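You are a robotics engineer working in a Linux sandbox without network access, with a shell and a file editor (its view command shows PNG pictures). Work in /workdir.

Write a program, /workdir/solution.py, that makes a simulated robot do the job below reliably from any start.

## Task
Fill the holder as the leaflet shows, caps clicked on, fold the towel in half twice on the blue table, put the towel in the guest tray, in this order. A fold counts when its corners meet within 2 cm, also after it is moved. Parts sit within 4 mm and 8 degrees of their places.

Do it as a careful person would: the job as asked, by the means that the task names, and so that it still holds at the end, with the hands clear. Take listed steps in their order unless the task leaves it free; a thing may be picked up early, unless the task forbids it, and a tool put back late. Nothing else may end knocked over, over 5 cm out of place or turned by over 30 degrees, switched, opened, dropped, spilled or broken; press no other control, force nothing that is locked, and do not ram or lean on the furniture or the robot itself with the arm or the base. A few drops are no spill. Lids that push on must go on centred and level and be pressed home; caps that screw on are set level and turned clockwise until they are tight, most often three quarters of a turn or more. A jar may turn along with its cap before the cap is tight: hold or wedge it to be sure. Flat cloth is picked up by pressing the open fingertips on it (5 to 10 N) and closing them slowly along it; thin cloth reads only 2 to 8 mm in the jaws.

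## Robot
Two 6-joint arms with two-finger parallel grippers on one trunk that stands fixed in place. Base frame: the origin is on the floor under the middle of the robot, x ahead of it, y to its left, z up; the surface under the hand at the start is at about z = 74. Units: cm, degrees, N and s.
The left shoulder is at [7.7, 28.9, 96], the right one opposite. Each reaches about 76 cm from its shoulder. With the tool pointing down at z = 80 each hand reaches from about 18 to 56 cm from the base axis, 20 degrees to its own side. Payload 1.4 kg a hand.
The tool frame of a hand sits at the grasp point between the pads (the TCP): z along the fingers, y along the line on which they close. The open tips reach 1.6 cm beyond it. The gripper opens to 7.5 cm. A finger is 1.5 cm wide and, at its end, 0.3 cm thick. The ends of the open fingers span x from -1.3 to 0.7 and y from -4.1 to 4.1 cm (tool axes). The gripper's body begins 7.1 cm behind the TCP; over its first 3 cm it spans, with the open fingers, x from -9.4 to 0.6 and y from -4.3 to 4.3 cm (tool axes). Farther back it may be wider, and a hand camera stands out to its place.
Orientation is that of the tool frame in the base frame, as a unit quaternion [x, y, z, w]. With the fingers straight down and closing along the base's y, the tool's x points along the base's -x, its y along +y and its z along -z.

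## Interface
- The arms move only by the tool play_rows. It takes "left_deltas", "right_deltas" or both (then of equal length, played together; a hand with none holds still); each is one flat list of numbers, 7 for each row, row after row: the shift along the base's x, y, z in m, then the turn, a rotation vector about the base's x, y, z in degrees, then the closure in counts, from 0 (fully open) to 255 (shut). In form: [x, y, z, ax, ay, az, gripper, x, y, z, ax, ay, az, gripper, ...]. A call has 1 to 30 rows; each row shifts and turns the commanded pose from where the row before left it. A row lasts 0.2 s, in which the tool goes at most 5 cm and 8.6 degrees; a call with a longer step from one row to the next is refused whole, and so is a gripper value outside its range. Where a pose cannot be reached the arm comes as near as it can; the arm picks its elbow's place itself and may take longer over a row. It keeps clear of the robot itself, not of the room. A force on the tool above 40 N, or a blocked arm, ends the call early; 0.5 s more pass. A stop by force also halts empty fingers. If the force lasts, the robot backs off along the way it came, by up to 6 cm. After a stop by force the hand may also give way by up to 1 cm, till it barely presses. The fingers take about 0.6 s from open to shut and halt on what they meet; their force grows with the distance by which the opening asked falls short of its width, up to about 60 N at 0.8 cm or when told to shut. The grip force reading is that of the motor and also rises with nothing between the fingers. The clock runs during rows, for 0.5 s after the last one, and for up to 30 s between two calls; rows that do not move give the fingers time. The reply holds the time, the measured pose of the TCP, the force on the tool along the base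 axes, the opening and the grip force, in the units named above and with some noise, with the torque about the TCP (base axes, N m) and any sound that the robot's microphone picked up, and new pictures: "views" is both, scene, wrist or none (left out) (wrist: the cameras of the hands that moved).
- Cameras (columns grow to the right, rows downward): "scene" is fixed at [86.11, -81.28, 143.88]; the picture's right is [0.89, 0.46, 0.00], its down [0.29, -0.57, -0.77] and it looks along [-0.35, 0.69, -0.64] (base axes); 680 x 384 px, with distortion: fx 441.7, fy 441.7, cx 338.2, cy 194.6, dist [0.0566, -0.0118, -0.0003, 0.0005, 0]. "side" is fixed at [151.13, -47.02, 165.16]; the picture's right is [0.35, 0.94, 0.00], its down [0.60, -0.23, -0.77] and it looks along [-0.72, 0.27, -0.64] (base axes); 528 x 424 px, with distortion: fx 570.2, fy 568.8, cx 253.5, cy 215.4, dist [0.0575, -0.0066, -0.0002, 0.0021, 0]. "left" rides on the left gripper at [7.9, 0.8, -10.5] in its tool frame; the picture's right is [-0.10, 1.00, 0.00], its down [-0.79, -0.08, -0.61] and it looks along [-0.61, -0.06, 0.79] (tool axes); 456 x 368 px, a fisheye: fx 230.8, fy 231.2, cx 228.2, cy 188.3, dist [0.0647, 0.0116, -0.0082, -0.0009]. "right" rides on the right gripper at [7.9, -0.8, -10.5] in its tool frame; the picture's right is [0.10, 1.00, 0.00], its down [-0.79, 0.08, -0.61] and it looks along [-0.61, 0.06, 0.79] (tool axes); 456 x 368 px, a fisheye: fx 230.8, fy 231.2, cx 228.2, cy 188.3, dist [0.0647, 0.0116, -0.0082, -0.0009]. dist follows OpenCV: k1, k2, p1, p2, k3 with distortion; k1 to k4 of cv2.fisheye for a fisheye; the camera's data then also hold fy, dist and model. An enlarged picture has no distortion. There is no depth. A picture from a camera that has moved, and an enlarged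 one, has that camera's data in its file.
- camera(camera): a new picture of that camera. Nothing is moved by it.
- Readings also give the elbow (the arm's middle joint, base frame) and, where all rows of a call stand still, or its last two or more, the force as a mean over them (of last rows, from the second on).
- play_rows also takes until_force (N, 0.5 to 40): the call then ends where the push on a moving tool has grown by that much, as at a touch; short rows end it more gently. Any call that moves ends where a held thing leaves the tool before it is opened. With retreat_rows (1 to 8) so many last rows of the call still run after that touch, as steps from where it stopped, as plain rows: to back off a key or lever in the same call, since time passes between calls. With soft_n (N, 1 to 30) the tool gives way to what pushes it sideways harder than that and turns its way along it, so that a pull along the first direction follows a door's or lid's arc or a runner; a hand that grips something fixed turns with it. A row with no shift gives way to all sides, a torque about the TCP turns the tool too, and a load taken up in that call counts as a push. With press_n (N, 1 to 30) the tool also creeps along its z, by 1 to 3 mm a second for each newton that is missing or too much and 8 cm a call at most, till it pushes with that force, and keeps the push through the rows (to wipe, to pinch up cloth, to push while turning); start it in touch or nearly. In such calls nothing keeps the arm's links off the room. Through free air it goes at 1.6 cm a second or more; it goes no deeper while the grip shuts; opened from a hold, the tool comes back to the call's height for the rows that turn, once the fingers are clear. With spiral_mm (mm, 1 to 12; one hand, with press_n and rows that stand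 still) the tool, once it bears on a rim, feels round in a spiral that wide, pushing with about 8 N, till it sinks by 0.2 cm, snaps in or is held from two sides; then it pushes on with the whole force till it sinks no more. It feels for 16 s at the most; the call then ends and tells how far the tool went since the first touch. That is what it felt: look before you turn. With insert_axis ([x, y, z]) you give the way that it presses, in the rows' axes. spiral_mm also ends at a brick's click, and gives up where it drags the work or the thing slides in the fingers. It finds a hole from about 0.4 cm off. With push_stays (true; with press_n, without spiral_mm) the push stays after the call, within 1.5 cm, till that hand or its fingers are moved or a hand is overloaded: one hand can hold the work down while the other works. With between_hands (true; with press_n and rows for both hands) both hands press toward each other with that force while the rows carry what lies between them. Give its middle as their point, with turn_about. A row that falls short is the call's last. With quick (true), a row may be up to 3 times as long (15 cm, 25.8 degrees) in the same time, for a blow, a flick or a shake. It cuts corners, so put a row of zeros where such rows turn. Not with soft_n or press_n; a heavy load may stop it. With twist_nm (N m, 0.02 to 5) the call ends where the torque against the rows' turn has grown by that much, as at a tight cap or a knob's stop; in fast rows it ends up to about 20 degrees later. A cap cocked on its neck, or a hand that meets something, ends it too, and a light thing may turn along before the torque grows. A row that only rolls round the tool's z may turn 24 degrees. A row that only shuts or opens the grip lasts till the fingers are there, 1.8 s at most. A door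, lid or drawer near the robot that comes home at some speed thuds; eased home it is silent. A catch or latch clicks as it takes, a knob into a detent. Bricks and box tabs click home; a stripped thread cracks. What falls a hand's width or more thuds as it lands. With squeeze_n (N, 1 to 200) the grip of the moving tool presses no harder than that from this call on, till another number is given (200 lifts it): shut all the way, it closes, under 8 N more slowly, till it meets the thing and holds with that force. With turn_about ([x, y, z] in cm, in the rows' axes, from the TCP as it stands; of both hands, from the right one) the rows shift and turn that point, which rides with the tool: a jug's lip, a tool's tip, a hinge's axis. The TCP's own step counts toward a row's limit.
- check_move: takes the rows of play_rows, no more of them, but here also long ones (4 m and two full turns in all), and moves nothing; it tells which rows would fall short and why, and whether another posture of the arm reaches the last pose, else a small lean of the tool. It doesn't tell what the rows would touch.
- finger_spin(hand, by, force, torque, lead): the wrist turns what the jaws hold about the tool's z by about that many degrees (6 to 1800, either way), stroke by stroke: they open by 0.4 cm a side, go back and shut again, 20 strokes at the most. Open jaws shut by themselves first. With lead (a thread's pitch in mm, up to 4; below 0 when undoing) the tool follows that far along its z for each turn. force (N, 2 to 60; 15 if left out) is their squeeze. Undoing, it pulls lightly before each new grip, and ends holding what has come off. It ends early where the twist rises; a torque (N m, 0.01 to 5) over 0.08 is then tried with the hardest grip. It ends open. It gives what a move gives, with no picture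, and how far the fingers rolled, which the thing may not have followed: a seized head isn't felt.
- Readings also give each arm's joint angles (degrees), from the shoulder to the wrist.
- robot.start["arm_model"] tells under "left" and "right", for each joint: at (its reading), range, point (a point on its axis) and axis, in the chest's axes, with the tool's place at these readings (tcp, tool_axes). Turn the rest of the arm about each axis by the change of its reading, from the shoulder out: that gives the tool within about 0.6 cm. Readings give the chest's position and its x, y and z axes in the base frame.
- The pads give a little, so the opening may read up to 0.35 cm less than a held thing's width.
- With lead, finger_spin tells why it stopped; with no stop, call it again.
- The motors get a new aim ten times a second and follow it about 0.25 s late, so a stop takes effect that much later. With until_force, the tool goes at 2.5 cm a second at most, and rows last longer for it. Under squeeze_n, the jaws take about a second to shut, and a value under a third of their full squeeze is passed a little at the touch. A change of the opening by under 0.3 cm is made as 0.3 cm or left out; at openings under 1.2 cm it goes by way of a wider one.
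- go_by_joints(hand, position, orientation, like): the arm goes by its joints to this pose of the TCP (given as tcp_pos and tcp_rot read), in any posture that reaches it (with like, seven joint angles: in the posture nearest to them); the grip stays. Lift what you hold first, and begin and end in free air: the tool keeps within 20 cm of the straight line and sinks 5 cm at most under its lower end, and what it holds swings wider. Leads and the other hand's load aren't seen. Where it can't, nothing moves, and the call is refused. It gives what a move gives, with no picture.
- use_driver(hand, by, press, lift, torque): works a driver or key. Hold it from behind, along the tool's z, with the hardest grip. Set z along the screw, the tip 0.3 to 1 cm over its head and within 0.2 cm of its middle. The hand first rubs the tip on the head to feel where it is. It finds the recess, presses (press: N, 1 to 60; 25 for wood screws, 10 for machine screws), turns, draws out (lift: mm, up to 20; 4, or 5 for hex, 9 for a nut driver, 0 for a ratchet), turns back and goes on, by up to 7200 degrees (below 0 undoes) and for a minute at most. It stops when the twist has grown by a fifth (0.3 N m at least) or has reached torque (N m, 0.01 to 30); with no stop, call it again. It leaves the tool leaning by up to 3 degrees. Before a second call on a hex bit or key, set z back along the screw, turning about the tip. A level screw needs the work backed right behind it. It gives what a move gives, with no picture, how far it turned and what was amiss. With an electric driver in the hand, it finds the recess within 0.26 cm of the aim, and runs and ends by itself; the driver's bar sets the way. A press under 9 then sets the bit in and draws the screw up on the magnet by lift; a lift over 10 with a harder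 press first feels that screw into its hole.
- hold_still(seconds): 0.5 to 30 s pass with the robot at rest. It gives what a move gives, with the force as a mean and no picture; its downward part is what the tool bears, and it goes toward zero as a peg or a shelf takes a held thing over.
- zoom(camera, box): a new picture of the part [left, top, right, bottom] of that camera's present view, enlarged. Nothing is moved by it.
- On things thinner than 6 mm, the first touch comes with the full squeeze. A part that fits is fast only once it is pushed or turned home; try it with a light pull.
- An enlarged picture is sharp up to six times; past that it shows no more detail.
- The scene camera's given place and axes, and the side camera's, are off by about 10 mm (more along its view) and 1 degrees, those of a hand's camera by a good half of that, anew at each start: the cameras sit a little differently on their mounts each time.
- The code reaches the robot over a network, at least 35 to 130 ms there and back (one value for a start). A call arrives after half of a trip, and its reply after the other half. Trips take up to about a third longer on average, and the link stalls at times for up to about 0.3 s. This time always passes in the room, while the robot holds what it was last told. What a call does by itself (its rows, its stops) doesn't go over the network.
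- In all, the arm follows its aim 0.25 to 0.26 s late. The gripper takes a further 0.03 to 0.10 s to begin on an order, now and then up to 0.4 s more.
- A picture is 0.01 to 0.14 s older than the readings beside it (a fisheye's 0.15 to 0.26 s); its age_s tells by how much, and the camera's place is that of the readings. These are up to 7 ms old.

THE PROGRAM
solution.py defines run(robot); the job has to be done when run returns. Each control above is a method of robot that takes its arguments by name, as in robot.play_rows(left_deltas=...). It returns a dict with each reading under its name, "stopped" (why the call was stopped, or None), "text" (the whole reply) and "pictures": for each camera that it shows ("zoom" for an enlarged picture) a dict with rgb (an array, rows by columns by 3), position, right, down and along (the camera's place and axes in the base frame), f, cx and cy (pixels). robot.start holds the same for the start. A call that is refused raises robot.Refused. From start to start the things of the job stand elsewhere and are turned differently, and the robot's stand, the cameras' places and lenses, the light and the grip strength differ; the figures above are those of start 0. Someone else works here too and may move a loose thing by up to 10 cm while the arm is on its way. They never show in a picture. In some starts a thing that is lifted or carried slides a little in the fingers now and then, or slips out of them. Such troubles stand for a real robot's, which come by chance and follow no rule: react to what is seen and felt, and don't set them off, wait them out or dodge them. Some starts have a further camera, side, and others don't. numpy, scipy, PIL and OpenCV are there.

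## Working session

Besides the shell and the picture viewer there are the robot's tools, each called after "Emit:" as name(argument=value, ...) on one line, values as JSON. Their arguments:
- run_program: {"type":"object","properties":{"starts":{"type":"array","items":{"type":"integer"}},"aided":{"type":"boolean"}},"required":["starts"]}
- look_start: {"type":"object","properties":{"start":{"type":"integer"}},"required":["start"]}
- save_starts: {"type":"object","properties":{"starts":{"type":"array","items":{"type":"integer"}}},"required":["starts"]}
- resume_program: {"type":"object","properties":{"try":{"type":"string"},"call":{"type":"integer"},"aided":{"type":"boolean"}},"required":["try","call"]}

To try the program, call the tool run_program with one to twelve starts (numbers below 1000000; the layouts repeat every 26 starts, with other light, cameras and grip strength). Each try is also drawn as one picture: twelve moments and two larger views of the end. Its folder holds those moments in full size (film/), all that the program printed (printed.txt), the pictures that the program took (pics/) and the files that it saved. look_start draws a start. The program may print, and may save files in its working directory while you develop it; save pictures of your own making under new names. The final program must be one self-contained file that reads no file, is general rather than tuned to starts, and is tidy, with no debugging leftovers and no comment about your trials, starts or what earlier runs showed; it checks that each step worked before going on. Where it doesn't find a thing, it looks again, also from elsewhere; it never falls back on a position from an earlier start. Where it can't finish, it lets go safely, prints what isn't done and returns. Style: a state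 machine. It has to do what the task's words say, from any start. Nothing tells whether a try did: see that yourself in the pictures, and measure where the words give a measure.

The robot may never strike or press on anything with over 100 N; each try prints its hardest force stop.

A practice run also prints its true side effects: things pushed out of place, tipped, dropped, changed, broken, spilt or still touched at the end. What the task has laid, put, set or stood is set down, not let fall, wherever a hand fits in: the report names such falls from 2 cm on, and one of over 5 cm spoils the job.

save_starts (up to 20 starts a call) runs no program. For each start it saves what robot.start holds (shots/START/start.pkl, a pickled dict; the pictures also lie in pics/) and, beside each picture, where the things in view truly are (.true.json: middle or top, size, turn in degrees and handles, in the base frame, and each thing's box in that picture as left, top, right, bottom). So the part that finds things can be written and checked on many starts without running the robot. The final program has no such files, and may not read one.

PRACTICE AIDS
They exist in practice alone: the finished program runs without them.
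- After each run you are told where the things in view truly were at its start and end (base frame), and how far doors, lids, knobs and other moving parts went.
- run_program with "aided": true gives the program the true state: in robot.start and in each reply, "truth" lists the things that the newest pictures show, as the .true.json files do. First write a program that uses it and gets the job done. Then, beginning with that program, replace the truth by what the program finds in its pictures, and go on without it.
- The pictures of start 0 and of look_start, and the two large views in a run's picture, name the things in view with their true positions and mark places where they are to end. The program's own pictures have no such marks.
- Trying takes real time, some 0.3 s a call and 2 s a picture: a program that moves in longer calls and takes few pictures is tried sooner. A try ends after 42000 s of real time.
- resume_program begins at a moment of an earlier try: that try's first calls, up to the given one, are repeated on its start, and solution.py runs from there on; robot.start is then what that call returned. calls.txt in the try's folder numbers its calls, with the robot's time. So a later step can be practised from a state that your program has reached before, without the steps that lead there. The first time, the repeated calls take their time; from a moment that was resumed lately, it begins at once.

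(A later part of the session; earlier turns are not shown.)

Emit:
run_program(starts=[168,170,173,175,178,180,184,185,186,189,190,191], aided=true)

```text
start 168: the program ran to its end; ended at 920 s after 528 calls; force stops 1, the hardest at 40 N; side effects: none; picture: runs/064_start168/film.png
truly, at the start (base frame, cm): mini shampoo bottle middle [34.0, 12.3, 77.6], turned -83.0 degrees; mini hair oil bottle middle [62.5, 10.0, 77.6], turned -25.0 degrees; mini body wash bottle middle [35.3, 3.7, 77.6], turned -104.0 degrees; mini lotion bottle middle [36.0, 24.3, 77.6], turned 137.0 degrees; talc shaker middle [65.3, 26.3, 77.3], turned -29.0 degrees; bottle cap middle [44.5, 16.1, 74.8], turned -129.0 degrees; bottle cap middle [39.1, 11.9, 74.8], turned -66.0 degrees; bottle cap middle [45.8, 22.8, 74.8], turned -29.0 degrees; bottle cap middle [51.4, 7.2, 74.8], turned 155.0 degrees; towel middle [40.3, -18.8, 76.5], its own corners [[37.4, -9.5, 74.3], [36.5, -22.6, 74.3], [43.6, -33.6, 77.6], [44.5, -9.0, 74.3]], 25% lying open; blue table top [59.0, -12.0, 74.0], turned -90.0 degrees; tray top [55.1, -38.5, 74.5], turned -92.0 degrees; bottle holder middle [57.5, -12.0, 75.2], turned -90.0 degrees; guest tray middle [55.1, -38.5, 75.4], turned -92.0 degrees
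truly, at the end (base frame, cm): mini shampoo bottle middle [57.5, -0.9, 78.4], turned -83.0 degrees; mini hair oil bottle middle [57.4, -6.4, 78.4], turned -56.0 degrees; mini body wash bottle middle [57.6, -11.9, 78.4], turned -104.0 degrees; mini lotion bottle middle [57.6, -17.7, 78.4], turned 60.0 degrees; talc shaker middle [57.4, -23.3, 78.1], turned -97.0 degrees; bottle cap middle [57.4, -6.4, 81.9], turned -169.0 degrees; bottle cap middle [57.6, -17.7, 81.9], turned -104.0 degrees; bottle cap middle [57.5, -0.9, 81.9], turned -49.0 degrees; bottle cap middle [57.6, -11.9, 81.9], turned 136.0 degrees; towel middle [55.6, -39.1, 75.8], its own corners [[45.9, -34.1, 74.8], [45.7, -33.5, 75.8], [47.3, -32.8, 77.5], [47.7, -33.6, 74.8]], 25% lying open; blue table top [59.0, -12.0, 74.0], turned -90.0 degrees; tray top [55.1, -38.5, 74.5], turned -92.0 degrees; guest tray middle [55.1, -38.5, 75.4], turned -92.0 degrees
Setback in shake_out: no tip of the towel is within reach.
Setback in shake_out: no tip of the towel is within reach.
Setback in shake_out: no tip of the towel is within reach.
Setback in shake_out: no tip of the towel is within reach.
Setback in shake_out: no tip of the towel is within reach.
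Setback in shake_out: no tip of the towel is within reach.
Setback in shake_out: no tip of the towel is within reach.
Setback in shake_out: no tip of the towel is within reach.
Setback in shake_out: no tip of the towel is within reach.
Setback in shake_out: no tip of the towel is within reach.
Setback in shake_out: no tip of the towel is within reach.
Setback in shake_out: no tip of the towel is within reach.
Setback in shake_out: no tip of the towel is within reach.
Setback in shake_out: no tip of the towel is within reach.
Setback in shake_out: no tip of the towel is within reach.
Setback in shake_out: no tip of the towel is within reach.
Setback in shake_out: no tip of the towel is within reach.
Setback in shake_out: no tip of the towel is within reach.
Setback in shake_out: no tip of the towel is within reach.
Setback in shake_out: no tip of the towel is within reach.
Setback in shake_out: no tip of the towel is within reach.
Setback in shake_out: no tip of the towel is within reach.
Setback in shake_out: no tip of the towel is within reach.
Setback in shake_out: no tip of the towel is within reach.
Setback in shake_out: no tip of the towel is within reach.
Not done: the towel does not lie folded in the tray; 0 of its 2 folds are made.

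start 170: the program ran to its end; ended at 1449 s after 807 calls; force stops 5, the hardest at 59 N; side effects: none; picture: runs/064_start170/film.png
truly, at the start (base frame, cm): mini shampoo bottle middle [27.7, 39.6, 77.6], turned -158.0 degrees; mini hair oil bottle middle [48.3, 37.6, 77.6], turned -18.0 degrees; mini body wash bottle middle [41.7, 7.4, 77.6], turned -41.0 degrees; mini lotion bottle middle [32.0, 12.6, 77.6], turned -174.0 degrees; talc shaker middle [25.2, 16.3, 77.3], turned -10.0 degrees; bottle cap middle [46.6, 18.0, 74.8], turned 155.0 degrees; bottle cap middle [34.0, 34.0, 74.8], turned 42.0 degrees; bottle cap middle [55.6, 29.2, 74.8], turned -54.0 degrees; bottle cap middle [44.5, 12.4, 74.8], turned 121.0 degrees; towel middle [55.9, -8.3, 76.6], its own corners [[47.1, -3.5, 74.3], [54.9, -13.5, 74.3], [64.2, -21.2, 75.6], [52.9, 2.6, 74.3]], 24% lying open; blue table top [64.3, 12.0, 74.0], turned -45.0 degrees; tray top [74.2, -25.5, 74.5], turned -43.0 degrees; bottle holder middle [63.3, 11.0, 75.2], turned -45.0 degrees
truly, at the end (base frame, cm): mini shampoo bottle middle [55.5, 18.9, 78.4], turned 121.0 degrees; mini hair oil bottle middle [59.3, 14.9, 78.4], turned -20.0 degrees; mini body wash bottle middle [63.2, 11.0, 78.4], turned 3.0 degrees; mini lotion bottle middle [67.3, 6.9, 78.4], turned -96.0 degrees; talc shaker middle [71.4, 3.0, 78.1], turned 64.0 degrees; bottle cap middle [59.3, 14.9, 81.9], turned 156.0 degrees; bottle cap middle [55.5, 18.9, 81.9], turned 32.0 degrees; bottle cap middle [67.3, 6.9, 81.9], turned -74.0 degrees; bottle cap middle [63.2, 11.0, 81.9], turned 127.0 degrees; towel middle [74.1, -25.8, 75.9], its own corners [[63.7, -30.5, 74.8], [63.6, -31.1, 75.2],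 [63.7, -30.1, 76.1], [65.8, -29.7, 74.8]], 26% lying open; blue table top [64.3, 12.0, 74.0], turned -45.0 degrees; tray top [74.2, -25.5, 74.5], turned -43.0 degrees
Setback in put: the left arm stopped: stopped in row 9 (left hand): the held thing left the tool; the commanded pose is now the measured one.
Setback in put: the left arm stopped: stopped in row 1 (left hand): the held thing left the tool; the commanded pose is now the measured one.
Setback in put: the left arm stopped: stopped in row 7 (left hand): the held thing left the tool; the commanded pose is now the measured one.
Setback in spread_out: the left arm has no free route.
Setback in spread_out: something holds the left arm back.
Setback in fold_lengthwise: the left arm has no free route.
Setback in spread_out: something holds the left arm back.
Setback in spread_out: the fingers have missed the towel.
Setback in spread_out: the fingers have missed the towel.
Setback in spread_out: the fingers have missed the towel.
Setback in spread_out: the fingers have missed the towel.
Done: the holder is filled and the folded towel lies in the tray.

start 173: the program ran to its end; ended at 1102 s after 615 calls; force stops 0; side effects: none; picture: runs/064_start173/film.png
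truly, at the start (base frame, cm): mini shampoo bottle middle [45.6, 26.2, 77.6], turned 104.0 degrees; mini hair oil bottle middle [33.6, 12.4, 77.6], turned 99.0 degrees; mini body wash bottle middle [39.8, 14.4, 77.6], turned 143.0 degrees; mini lotion bottle middle [29.6, 17.2, 77.6], turned 110.0 degrees; talc shaker middle [31.3, -4.7, 77.3], turned -177.0 degrees; bottle cap middle [44.2, 32.6, 74.8], turned -167.0 degrees; bottle cap middle [28.1, 2.0, 74.8], turned -37.0 degrees; bottle cap middle [22.1, 14.7, 74.8], turned -79.0 degrees; bottle cap middle [33.8, 32.1, 74.8], turned -70.0 degrees; towel middle [45.2, -6.6, 76.3], its own corners [[36.7, -0.6, 74.3], [45.4, -11.9, 74.3], [47.1, -16.8, 75.6], [41.1, 5.1, 74.3]], 23% lying open; blue table top [57.3, 12.0, 74.0], turned -45.0 degrees; tray top [72.6, -26.6, 74.5], turned -19.0 degrees; bottle holder middle [56.2, 11.0, 75.2], turned -45.0 degrees; leaflet middle [65.1, 33.0, 87.3], turned -51.0 degrees
truly, at the end (base frame, cm): mini shampoo bottle middle [48.2, 18.9, 78.4], turned 81.0 degrees; mini hair oil bottle middle [52.3, 15.0, 78.4], turned 100.0 degrees; mini body wash bottle middle [56.3, 11.0, 78.4], turned 132.0 degrees; mini lotion bottle middle [60.2, 7.0, 78.4], turned 146.0 degrees; talc shaker middle [64.3, 3.0, 78.1], turned -147.0 degrees; bottle cap middle [60.2, 7.0, 81.9], turned 166.0 degrees; bottle cap middle [52.3, 15.0, 81.9], turned -2.0 degrees; bottle cap middle [48.2, 18.9, 81.9], turned -48.0 degrees; bottle cap middle [56.3, 11.0, 81.9], turned -95.0 degrees; towel middle [72.7, -25.7, 75.7], its own corners [[65.7, -33.8, 76.4], [65.8, -33.6, 74.8], [64.6, -33.9, 75.4], [66.2, -35.4, 75.6]], 27% lying open; blue table top [57.3, 12.0, 74.0], turned -45.0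 degrees; tray top [72.6, -26.6, 74.5], turned -19.0 degrees
Done: the holder is filled and the folded towel lies in the tray.

start 175: the program ran to its end; ended at 1127 s after 651 calls; force stops 3, the hardest at 40 N; side effects: none; picture: runs/064_start175/film.png
truly, at the start (base frame, cm): mini shampoo bottle middle [38.2, 21.0, 77.6], turned 176.0 degrees; mini hair oil bottle middle [31.6, 27.9, 77.6], turned 53.0 degrees; mini body wash bottle middle [38.9, 13.9, 77.6], turned 165.0 degrees; mini lotion bottle middle [45.4, 1.2, 77.6], turned 135.0 degrees; talc shaker middle [25.4, 0.7, 77.3], turned -65.0 degrees; bottle cap middle [44.8, 38.9, 74.8], turned -68.0 degrees; bottle cap middle [53.7, 31.5, 74.8], turned -56.0 degrees; bottle cap middle [39.9, 4.5, 74.8], turned -173.0 degrees; bottle cap middle [48.1, 17.1, 74.8], turned 27.0 degrees; towel middle [36.4, -15.7, 76.4], its own corners [[36.6, -6.3, 74.3], [31.8, -19.5, 74.3], [31.2, -15.8, 79.2], [45.1, -7.5, 74.3]], 21% lying open; blue table top [54.0, -7.0, 74.0], turned -90.0 degrees; tray top [39.1, -34.6, 74.5], turned -94.0 degrees; bottle holder middle [52.5, -7.0, 75.2], turned -90.0 degrees; guest tray middle [39.1, -34.6, 75.4], turned -94.0 degrees; leaflet middle [73.7, -8.8, 87.3], turned -94.0 degrees
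truly, at the end (base frame, cm): mini shampoo bottle middle [52.4, 4.3, 78.4], turned 147.0 degrees; mini hair oil bottle middle [52.5, -1.3, 78.4], turned 38.0 degrees; mini body wash bottle middle [52.4, -7.0, 78.4], turned -177.0 degrees; mini lotion bottle middle [52.4, -12.7, 78.4], turned 176.0 degrees; talc shaker middle [52.4, -18.1, 78.1], turned -108.0 degrees; bottle cap middle [52.4, 4.3, 81.9], turned -110.0 degrees; bottle cap middle [52.5, -1.3, 81.9], turned -92.0 degrees; bottle cap middle [52.4, -12.7, 81.9], turned 162.0 degrees; bottle cap middle [52.4, -7.0, 81.9], turned 6.0 degrees; towel middle [39.7, -34.6, 75.6], its own corners [[29.9, -28.7, 75.7], [30.0, -28.5, 74.8], [31.1, -28.2, 74.8], [30.7, -29.0, 76.9]], 25% lying open; blue table top [54.0, -7.0, 74.0], turned -90.0 degrees; tray top [39.1, -34.6, 74.5], turned -94.0 degrees; guest tray middle [39.1, -34.6, 75.4], turned -94.0 degrees
Done: the holder is filled and the folded towel lies in the tray.

start 178: the program ran to its end; ended at 1041 s after 589 calls; force stops 1, the hardest at 40 N; side effects: none; picture: runs/064_start178/film.png
truly, at the start (base frame, cm): mini shampoo bottle middle [42.3, 26.1, 77.6], turned 59.0 degrees; mini hair oil bottle middle [43.4, 36.1, 77.6], turned 115.0 degrees; mini body wash bottle middle [31.2, 13.5, 77.6], turned -23.0 degrees; mini lotion bottle middle [35.2, 34.0, 77.6], turned 50.0 degrees; talc shaker middle [37.2, 17.2, 77.3], turned 14.0 degrees; bottle cap middle [22.3, 21.0, 74.8], turned -13.0 degrees; bottle cap middle [21.9, 36.5, 74.8], turned 140.0 degrees; bottle cap middle [20.2, 8.9, 74.8], turned 11.0 degrees; bottle cap middle [21.3, -0.1, 74.8], turned 116.0 degrees; towel middle [33.7, -10.0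, 76.6], its own corners [[34.3, -0.1, 74.3], [28.2, -11.3, 74.3], [25.1, -14.5, 78.3], [42.1, -1.0, 74.3]], 23% lying open; blue table top [49.0, -2.0, 74.0], turned -90.0 degrees; tray top [44.0, -30.3, 74.5], turned -91.0 degrees; bottle holder middle [47.5, -2.0, 75.2], turned -90.0 degrees; leaflet middle [64.8, 5.8, 87.3], turned -93.0 degrees; guest tray middle [44.0, -30.3, 75.4], turned -91.0 degrees
truly, at the end (base frame, cm): mini shampoo bottle middle [47.7, 9.2, 78.4], turned -20.0 degrees; mini hair oil bottle middle [47.6, 3.5, 78.4], turned 27.0 degrees; mini body wash bottle middle [47.6, -2.0, 78.4], turned -18.0 degrees; mini lotion bottle middle [47.5, -7.6, 78.4], turned -16.0 degrees; talc shaker middle [47.6, -13.2, 78.1], turned -21.0 degrees; bottle cap middle [47.6, -2.0, 81.9], turned 38.0 degrees; bottle cap middle [47.6, 3.5, 81.9], turned -171.0 degrees; bottle cap middle [47.7, 9.2, 81.9], turned 87.0 degrees; bottle cap middle [47.5, -7.6, 81.9], turned -9.0 degrees; towel middle [43.6, -30.2, 75.7], its own corners [[34.0, -23.8, 74.8], [34.9, -24.9, 77.3], [33.4, -25.7, 76.0], [33.3, -24.1, 75.3]], 27% lying open; blue table top [49.0, -2.0, 74.0], turned -90.0 degrees; tray top [44.0, -30.3, 74.5], turned -91.0 degrees; guest tray middle [44.0, -30.3, 75.4], turned -91.0 degrees
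Done: the holder is filled and the folded towel lies in the tray.

start 180: the program ran to its end; ended at 1210 s after 664 calls; force stops 0; side effects: none; picture: runs/064_start180/film.png
truly, at the start (base frame, cm): mini shampoo bottle middle [36.0, 27.1, 77.6], turned -161.0 degrees; mini hair oil bottle middle [55.2, 32.0, 77.6], turned 50.0 degrees; mini body wash bottle middle [47.2, 36.0, 77.6], turned -162.0 degrees; mini lotion bottle middle [24.9, 16.7, 77.6], turned 35.0 degrees; talc shaker middle [39.7, 17.7, 77.3], turned 35.0 degrees; bottle cap middle [28.6, 31.1, 74.8], turned 89.0 degrees; bottle cap middle [39.4, 36.9, 74.8], turned 35.0 degrees; bottle cap middle [33.8, 20.6, 74.8], turned -89.0 degrees; towel middle [34.3, 1.2, 76.4], its own corners [[33.6, 10.9, 74.3], [30.6, -2.7, 74.3], [28.6, -3.2, 76.9], [39.6, 12.1, 74.8]], 23% lying open; blue table top [49.0, -2.0, 74.0], turned -90.0 degrees; tray top [35.8, -34.6, 74.5], turned -117.0 degrees; bottle holder middle [47.5, -2.0, 75.2], turned -90.0 degrees; guest tray middle [35.8, -34.6, 75.4], turned -117.0 degrees; leaflet middle [70.6, -12.7, 87.3], turned -86.0 degrees
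truly, at the end (base frame, cm): mini shampoo bottle middle [47.5, 9.3, 78.4], turned 117.0 degrees; mini hair oil bottle middle [47.4, 3.7, 78.4], turned -14.0 degrees; mini body wash bottle middle [47.6, -2.0, 78.4], turned 121.0 degrees; mini lotion bottle middle [47.6, -7.6, 78.4], turned 25.0 degrees; talc shaker middle [47.4, -13.2, 78.1], turned 2.0 degrees; bottle cap middle [47.4, 3.7, 81.9], turned 99.0 degrees; bottle cap middle [47.6, -2.0, 81.9], turned -14.0 degrees; bottle cap middle [47.5, 9.3, 81.9], turned 164.0 degrees; bottle cap middle [47.6, -7.6, 81.9], turned -112.0 degrees; towel middle [36.3, -34.8, 75.7], its own corners [[30.4, -24.8, 75.1], [31.0, -24.5, 75.7], [32.1, -24.9, 76.8], [31.8, -24.7, 74.8]], 27% lying open; blue table top [49.0, -2.0, 74.0], turned -90.0 degrees; tray top [35.8, -34.6, 74.5], turned -117.0 degrees; guest tray middle [35.8, -34.6, 75.4], turned -117.0 degrees
Done: the holder is filled and the folded towel lies in the tray.

start 184: the program ran to its end; ended at 983 s after 576 calls; force stops 0; side effects: none; picture: runs/064_start184/film.png
truly, at the start (base frame, cm): mini shampoo bottle middle [41.1, 31.4, 77.6], turned 142.0 degrees; mini hair oil bottle middle [34.6, 44.3, 77.6], turned 103.0 degrees; mini body wash bottle middle [54.0, 56.1, 77.6], turned 42.0 degrees; mini lotion bottle middle [27.9, 45.7, 77.6], turned -70.0 degrees; talc shaker middle [40.2, 38.6, 77.3], turned 101.0 degrees; bottle cap middle [54.5, 44.8, 74.8], turned 1.0 degrees; bottle cap middle [65.0, 42.8, 74.8], turned 104.0 degrees; bottle cap middle [53.5, 38.2, 74.8], turned 4.0 degrees; bottle cap middle [47.5, 35.4, 74.8], turned 57.0 degrees; towel middle [43.0, 13.5, 76.1], its own corners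 [[44.4, 22.6, 74.3], [38.2, 10.8, 74.3], [36.0, 10.0, 77.1], [52.5, 21.3, 74.4]], 23% lying open; blue table top [59.0, 18.0, 74.0], turned -90.0 degrees; tray top [45.3, -10.5, 74.5], turned -93.0 degrees; guest tray middle [45.3, -10.5, 75.4], turned -93.0 degrees; bottle holder middle [57.5, 18.0, 75.2], turned -90.0 degrees
truly, at the end (base frame, cm): mini shampoo bottle middle [57.5, 29.3, 78.4], turned 94.0 degrees; mini hair oil bottle middle [57.5, 23.7, 78.4], turned 24.0 degrees; mini body wash bottle middle [57.5, 18.1, 78.4], turned -44.0 degrees; mini lotion bottle middle [57.6, 12.5, 78.4], turned -109.0 degrees; talc shaker middle [57.5, 6.9, 78.1], turned 77.0 degrees; bottle cap middle [57.5, 18.1, 81.9], turned -29.0 degrees; bottle cap middle [57.5, 29.3, 81.9], turned 91.0 degrees; bottle cap middle [57.5, 23.7, 81.9], turned -13.0 degrees; bottle cap middle [57.6, 12.5, 81.9], turned 31.0 degrees; towel middle [45.3, -8.8, 75.7], its own corners [[35.6, -2.9, 75.1], [35.5, -2.6, 75.9], [36.4, -2.9, 76.6], [36.6, -2.4, 74.8]], 26% lying open; tray top [45.3, -10.5, 74.5], turned -93.0 degrees
Done: the holder is filled and the folded towel lies in the tray.

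start 185: the program ran to its end; ended at 1065 s after 582 calls; force stops 0; side effects: none; picture: runs/064_start185/film.png
truly, at the start (base frame, cm): mini shampoo bottle middle [51.7, 18.0, 77.6], turned 176.0 degrees; mini hair oil bottle middle [76.4, 18.5, 77.6], turned 27.0 degrees; mini body wash bottle middle [32.2, 11.8, 77.6], turned 161.0 degrees; mini lotion bottle middle [62.8, 14.0, 77.6], turned -108.0 degrees; talc shaker middle [52.3, 7.5, 77.3], turned 70.0 degrees; bottle cap middle [45.7, 26.6, 74.8], turned -64.0 degrees; bottle cap middle [54.1, 23.5, 74.8], turned 90.0 degrees; bottle cap middle [52.6, 38.9, 74.8], turned -158.0 degrees; bottle cap middle [46.7, 10.9, 74.8], turned 67.0 degrees; towel middle [46.9, -14.5, 76.3], its own corners [[43.2, -5.2, 74.3], [43.0, -18.4, 74.3], [44.2, -27.9, 74.3], [49.9, -3.6, 74.3]], 26% lying open; blue table top [64.0, -7.0, 74.0], turned -90.0 degrees; tray top [48.2, -42.3, 74.5], turned -119.0 degrees; bottle holder middle [62.5, -7.0, 75.2], turned -90.0 degrees
truly, at the end (base frame, cm): mini shampoo bottle middle [62.4, 4.4, 78.4], turned 136.0 degrees; mini hair oil bottle middle [62.4, -1.3, 78.4], turned -23.0 degrees; mini body wash bottle middle [62.6, -7.0, 78.4], turned 177.0 degrees; mini lotion bottle middle [62.4, -12.5, 78.4], turned -146.0 degrees; talc shaker middle [62.6, -18.2, 78.1], turned 58.0 degrees; bottle cap middle [62.6, -7.0, 81.9], turned -91.0 degrees; bottle cap middle [62.4, -1.3, 81.9], turned 70.0 degrees; bottle cap middle [62.4, 4.4, 81.9], turned 167.0 degrees; bottle cap middle [62.4, -12.5, 81.9], turned 39.0 degrees; towel middle [47.7, -42.6, 75.7], its own corners [[42.2, -33.3, 74.8], [41.8, -33.8, 76.8], [40.9, -33.6, 76.0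], [41.4, -32.7, 74.9]], 27% lying open; blue table top [64.0, -7.0, 74.0], turned -90.0 degrees; tray top [48.2, -42.3, 74.5], turned -119.0 degrees; guest tray middle [48.2, -42.3, 75.4], turned -119.0 degrees
Setback in shake_out: no tip of the towel is within reach.
Setback in shake_out: no tip of the towel is within reach.
Setback in shake_out: no tip of the towel is within reach.
Setback in shake_out: no tip of the towel is within reach.
Setback in shake_out: no tip of the towel is within reach.
Setback in shake_out: no tip of the towel is within reach.
Setback in shake_out: no tip of the towel is within reach.
Setback in shake_out: no tip of the towel is within reach.
Setback in shake_out: no tip of the towel is within reach.
Setback in shake_out: no tip of the towel is within reach.
Setback in shake_out: no tip of the towel is within reach.
Setback in shake_out: no tip of the towel is within reach.
Setback in shake_out: no tip of the towel is within reach.
Setback in shake_out: no tip of the towel is within reach.
Setback in shake_out: no tip of the towel is within reach.
Setback in shake_out: no tip of the towel is within reach.
Setback in shake_out: no tip of the towel is within reach.
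Setback in shake_out: no tip of the towel is within reach.
Setback in shake_out: no tip of the towel is within reach.
Setback in shake_out: no tip of the towel is within reach.
Setback in shake_out: no tip of the towel is within reach.
Setback in shake_out: no tip of the towel is within reach.
Setback in shake_out: no tip of the towel is within reach.
Setback in shake_out: no tip of the towel is within reach.
Setback in shake_out: no tip of the towel is within reach.
Not done: the towel does not lie folded in the tray; 0 of its 2 folds are made.

start 186: the program ran to its end; ended at 1333 s after 754 calls; force stops 1, the hardest at 40 N; side effects: none; picture: runs/064_start186/film.png
truly, at the start (base frame, cm): mini shampoo bottle middle [34.3, 53.0, 77.6], turned -91.0 degrees; mini hair oil bottle middle [24.2, 27.5, 77.6], turned 127.0 degrees; mini body wash bottle middle [24.8, 61.6, 77.6], turned 143.0 degrees; mini lotion bottle middle [17.9, 60.2, 77.6], turned -6.0 degrees; talc shaker middle [36.6, 66.9, 77.3], turned 11.0 degrees; bottle cap middle [5.5, 45.2, 74.8], turned -90.0 degrees; bottle cap middle [24.7, 36.7, 74.8], turned 48.0 degrees; bottle cap middle [31.8, 47.9, 74.8], turned -61.0 degrees; bottle cap middle [23.6, 46.9, 74.8], turned -168.0 degrees; towel middle [40.3, 22.2, 76.1], its own corners [[35.9, 29.8, 74.3], [38.6, 17.0, 74.3], [37.1, 15.2, 76.9], [43.8, 34.2, 74.3]], 24% lying open; blue table top [50.2, 40.3, 74.0], turned -45.0 degrees; tray top [65.7, 8.3, 74.5], turned -51.0 degrees; guest tray middle [65.7, 8.3, 75.4], turned -51.0 degrees
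truly, at the end (base frame, cm): mini shampoo bottle middle [41.3, 47.0, 78.4], turned -60.0 degrees; mini hair oil bottle middle [45.3, 43.2, 78.4], turned -148.0 degrees; mini body wash bottle middle [49.2, 39.3, 78.4], turned 51.0 degrees; mini lotion bottle middle [53.0, 35.2, 78.4], turned -57.0 degrees; talc shaker middle [57.1, 31.3, 78.1], turned -37.0 degrees; bottle cap middle [41.3, 47.0, 81.9], turned -64.0 degrees; bottle cap middle [45.3, 43.2, 81.9], turned 17.0 degrees; bottle cap middle [49.2, 39.3, 81.9], turned -98.0 degrees; bottle cap middle [53.0, 35.2, 81.9], turned 111.0 degrees; towel middle [25.7, 35.3, 75.1], its own corners [[41.3, 25.6, 74.4], [11.4, 49.1, 76.3], [16.3, 49.8, 74.3], [33.2, 32.7, 75.9]], 43% lying open; blue table top [50.2, 40.3, 74.0], turned -45.0 degrees; tray top [65.7, 8.3, 74.5], turned -51.0 degrees; bottle holder middle [49.1, 39.2, 75.2], turned -45.0 degrees
Setback in spread_out: the hands stopped: stopped in row 27 (left hand): the arm was blocked (arm near the other arm); the commanded pose is now the measured one.
Setback in spread_out: the right arm cannot reach that pose.
Setback in fold_lengthwise: the right arm cannot reach that pose.
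Setback in fold_lengthwise: the right arm cannot reach that pose.
Setback in fold_lengthwise: the right arm cannot reach that pose.
Setback in spread_out: the hands stopped: stopped in row 3 (left hand): the arm was blocked (arm near the other arm); the commanded pose is now the measured one.
RuntimeError: time cap

start 189: the program ran to its end; ended at 815 s after 534 calls; force stops 1, the hardest at 40 N; side effects: none; picture: runs/064_start189/film.png
truly, at the start (base frame, cm): mini shampoo bottle middle [40.4, 33.3, 77.6], turned 161.0 degrees; mini hair oil bottle middle [38.5, 55.8, 77.6], turned 54.0 degrees; mini body wash bottle middle [30.6, 24.4, 77.6], turned 17.0 degrees; mini lotion bottle middle [43.6, 42.8, 77.6], turned -162.0 degrees; talc shaker middle [31.8, 41.4, 77.3], turned -5.0 degrees; bottle cap middle [35.8, 22.4, 74.8], turned -46.0 degrees; bottle cap middle [21.2, 40.0, 74.8], turned -19.0 degrees; bottle cap middle [43.9, 27.1, 74.8], turned 70.0 degrees; bottle cap middle [25.4, 28.1, 74.8], turned -24.0 degrees; towel middle [52.0, 6.1, 76.2], its own corners [[44.9, 13.0, 74.3], [50.3, 0.8, 74.3], [52.0, -3.6, 76.5], [50.2, 18.1, 74.3]], 24% lying open; blue table top [64.3, 26.2, 74.0], turned -45.0 degrees; tray top [75.7, -10.7, 74.5], turned -36.0 degrees; leaflet middle [69.5, 44.5, 87.3], turned -45.0 degrees; bottle holder middle [63.3, 25.1, 75.2], turned -45.0 degrees
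truly, at the end (base frame, cm): mini shampoo bottle middle [55.3, 33.1, 78.4], turned 115.0 degrees; mini hair oil bottle middle [59.2, 29.1, 78.4], turned 2.0 degrees; mini body wash bottle middle [63.3, 25.2, 78.4], turned 55.0 degrees; mini lotion bottle middle [67.2, 21.1, 78.4], turned 171.0 degrees; talc shaker middle [71.3, 17.1, 78.1], turned -75.0 degrees; bottle cap middle [63.3, 25.2, 81.9], turned -37.0 degrees; bottle cap middle [55.3, 33.1, 81.9], turned 57.0 degrees; bottle cap middle [67.2, 21.1, 81.9], turned 66.0 degrees; bottle cap middle [59.2, 29.1, 81.9], turned 42.0 degrees; towel middle [73.7, -10.1, 76.0], its own corners [[66.1, -18.1, 74.8], [66.7, -18.0, 77.0], [66.9, -19.3, 76.6], [66.1, -18.8, 75.3]], 26% lying open; blue table top [64.3, 26.2, 74.0], turned -45.0 degrees; tray top [75.7, -10.7, 74.5], turned -36.0 degrees
Setback in shake_out: no tip of the towel is within reach.
Setback in shake_out: no tip of the towel is within reach.
Setback in shake_out: no tip of the towel is within reach.
Setback in shake_out: no tip of the towel is within reach.
Setback in shake_out: no tip of the towel is within reach.
Setback in shake_out: no tip of the towel is within reach.
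Setback in shake_out: no tip of the towel is within reach.
Setback in shake_out: no tip of the towel is within reach.
Setback in shake_out: no tip of the towel is within reach.
Setback in shake_out: no tip of the towel is within reach.
Setback in shake_out: no tip of the towel is within reach.
Setback in shake_out: no tip of the towel is within reach.
Setback in shake_out: no tip of the towel is within reach.
Setback in shake_out: no tip of the towel is within reach.
Setback in shake_out: no tip of the towel is within reach.
Setback in shake_out: no tip of the towel is within reach.
Setback in shake_out: no tip of the towel is within reach.
Setback in shake_out: no tip of the towel is within reach.
Setback in shake_out: no tip of the towel is within reach.
Setback in shake_out: no tip of the towel is within reach.
Setback in shake_out: no tip of the towel is within reach.
Setback in shake_out: no tip of the towel is within reach.
Setback in shake_out: no tip of the towel is within reach.
Setback in shake_out: no tip of the towel is within reach.
Setback in shake_out: no tip of the towel is within reach.
Not done: the towel does not lie folded in the tray; 0 of its 2 folds are made.

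start 190: the program ran to its end; ended at 1275 s after 652 calls; force stops 0; side effects: guest towel on the floor; picture: runs/064_start190/film.png
truly, at the start (base frame, cm): mini shampoo bottle middle [69.6, 21.6, 77.6], turned -65.0 degrees; mini hair oil bottle middle [47.2, 11.8, 77.6], turned -151.0 degrees; mini body wash bottle middle [44.0, 19.3, 77.6], turned 171.0 degrees; mini lotion bottle middle [50.2, 25.9, 77.6], turned -160.0 degrees; talc shaker middle [56.4, 20.4, 77.3], turned 166.0 degrees; bottle cap middle [64.5, 2.7, 74.8], turned 32.0 degrees; bottle cap middle [60.3, 9.2, 74.8], turned -127.0 degrees; bottle cap middle [55.0, 0.1, 74.8], turned 70.0 degrees; bottle cap middle [70.8, 1.9, 74.8], turned 51.0 degrees; towel middle [35.0, -3.3, 76.1], its own corners [[41.0, 4.4, 74.3], [29.8, -2.9, 74.3], [21.8, -8.8, 74.6], [47.0, 1.3, 74.3]], 26% lying open; blue table top [54.4, -14.9, 74.0], turned -135.0 degrees; tray top [23.7, -28.8, 74.5], turned -148.0 degrees; guest tray middle [23.7, -28.8, 75.4], turned -148.0 degrees; bottle holder middle [53.4, -13.8, 75.2], turned -135.0 degrees
truly, at the end (base frame, cm): mini shampoo bottle middle [61.5, -5.9, 78.4], turned -108.0 degrees; mini hair oil bottle middle [57.3, -9.8, 78.4], turned -160.0 degrees; mini body wash bottle middle [53.2, -13.8, 78.4], turned 126.0 degrees; mini lotion bottle middle [49.3, -17.8, 78.4], turned 158.0 degrees; talc shaker middle [45.4, -21.9, 78.1], turned 124.0 degrees; bottle cap middle [57.3, -9.8, 81.9], turned 20.0 degrees; bottle cap middle [53.2, -13.8, 81.9], turned -151.0 degrees; bottle cap middle [49.3, -17.8, 81.9], turned 57.0 degrees; bottle cap middle [61.5, -5.9, 81.9], turned 27.0 degrees; blue table top [54.4,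 -14.9, 74.0], turned -135.0 degrees; tray top [23.7, -28.8, 74.5], turned -148.0 degrees; guest tray middle [23.7, -28.8, 75.4], turned -148.0 degrees
Setback in spread_out: the towel has slipped from the fingers.
Setback in view_towel: the towel is not to be seen.
Setback in view_towel: the towel is not to be seen.
Setback in view_towel: the towel is not to be seen.
Setback in view_towel: the towel is not to be seen.
Setback in view_towel: the towel is not to be seen.
Setback in view_towel: the towel is not to be seen.
Setback in view_towel: the towel is not to be seen.
Setback in view_towel: the towel is not to be seen.
Setback in view_towel: the towel is not to be seen.
Setback in view_towel: the towel is not to be seen.
Setback in view_towel: the towel is not to be seen.
Setback in view_towel: the towel is not to be seen.
Setback in view_towel: the towel is not to be seen.
Setback in view_towel: the towel is not to be seen.
Setback in view_towel: the towel is not to be seen.
Setback in view_towel: the towel is not to be seen.
Setback in view_towel: the towel is not to be seen.
Setback in view_towel: the towel is not to be seen.
Setback in view_towel: the towel is not to be seen.
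Setback in view_towel: the towel is not to be seen.
Setback in view_towel: the towel is not to be seen.
Setback in view_towel: the towel is not to be seen.
Setback in view_towel: the towel is not to be seen.
Setback in view_towel: the towel is not to be seen.
Not done: the towel does not lie folded in the tray; 0 of its 2 folds are made.

start 191: the program ran to its end; ended at 1055 s after 620 calls; force stops 0; side effects: none; picture: runs/064_start191/film.png
truly, at the start (base frame, cm): mini shampoo bottle middle [52.2, 16.8, 77.6], turned 161.0 degrees; mini hair oil bottle middle [68.2, 28.1, 77.6], turned -171.0 degrees; mini body wash bottle middle [55.9, 23.9, 77.6], turned -159.0 degrees; mini lotion bottle middle [36.8, 41.5, 77.6], turned -45.0 degrees; talc shaker middle [66.5, 39.8, 77.3], turned 69.0 degrees; bottle cap middle [40.2, 27.5, 74.8], turned 140.0 degrees; bottle cap middle [46.8, 25.1, 74.8], turned 162.0 degrees; bottle cap middle [35.2, 32.8, 74.8], turned -22.0 degrees; bottle cap middle [50.5, 37.2, 74.8], turned -179.0 degrees; towel middle [44.9, -0.2, 76.2], its own corners [[40.5, 7.6, 74.3], [42.4, -5.3, 74.3], [42.3, -8.3, 78.3], [47.5, 12.1, 74.4]], 23% lying open; blue table top [64.0, 3.0, 74.0], turned -90.0 degrees; tray top [49.3, -31.7, 74.5], turned -68.0 degrees; guest tray middle [49.3, -31.7, 75.4], turned -68.0 degrees; bottle holder middle [62.5, 3.0, 75.2], turned -90.0 degrees
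truly, at the end (base frame, cm): mini shampoo bottle middle [62.4, 14.3, 78.4], turned 147.0 degrees; mini hair oil bottle middle [62.4, 8.6, 78.4], turned 172.0 degrees; mini body wash bottle middle [62.4, 3.1, 78.4], turned -163.0 degrees; mini lotion bottle middle [62.4, -2.5, 78.4], turned -112.0 degrees; talc shaker middle [62.4, -8.1, 78.1], turned 26.0 degrees; bottle cap middle [62.4, 8.6, 81.9], turned 117.0 degrees; bottle cap middle [62.4, -2.5, 81.9], turned 139.0 degrees; bottle cap middle [62.4, 14.3, 81.9], turned -42.0 degrees; bottle cap middle [62.4, 3.1, 81.9], turned 157.0 degrees; towel middle [48.7, -31.4, 75.6], its own corners [[37.4, -29.6, 75.0], [37.0, -29.6, 75.5], [38.3, -28.9, 76.9], [38.2, -29.1, 74.8]], 27% lying open; blue table top [64.0, 3.0, 74.0], turned -90.0 degrees; tray top [49.3, -31.7, 74.5], turned -68.0 degrees; guest tray middle [49.3, -31.7, 75.4], turned -68.0 degrees
Setback in pick: the cap is not as it was seen before.
Done: the holder is filled and the folded towel lies in the tray.
```

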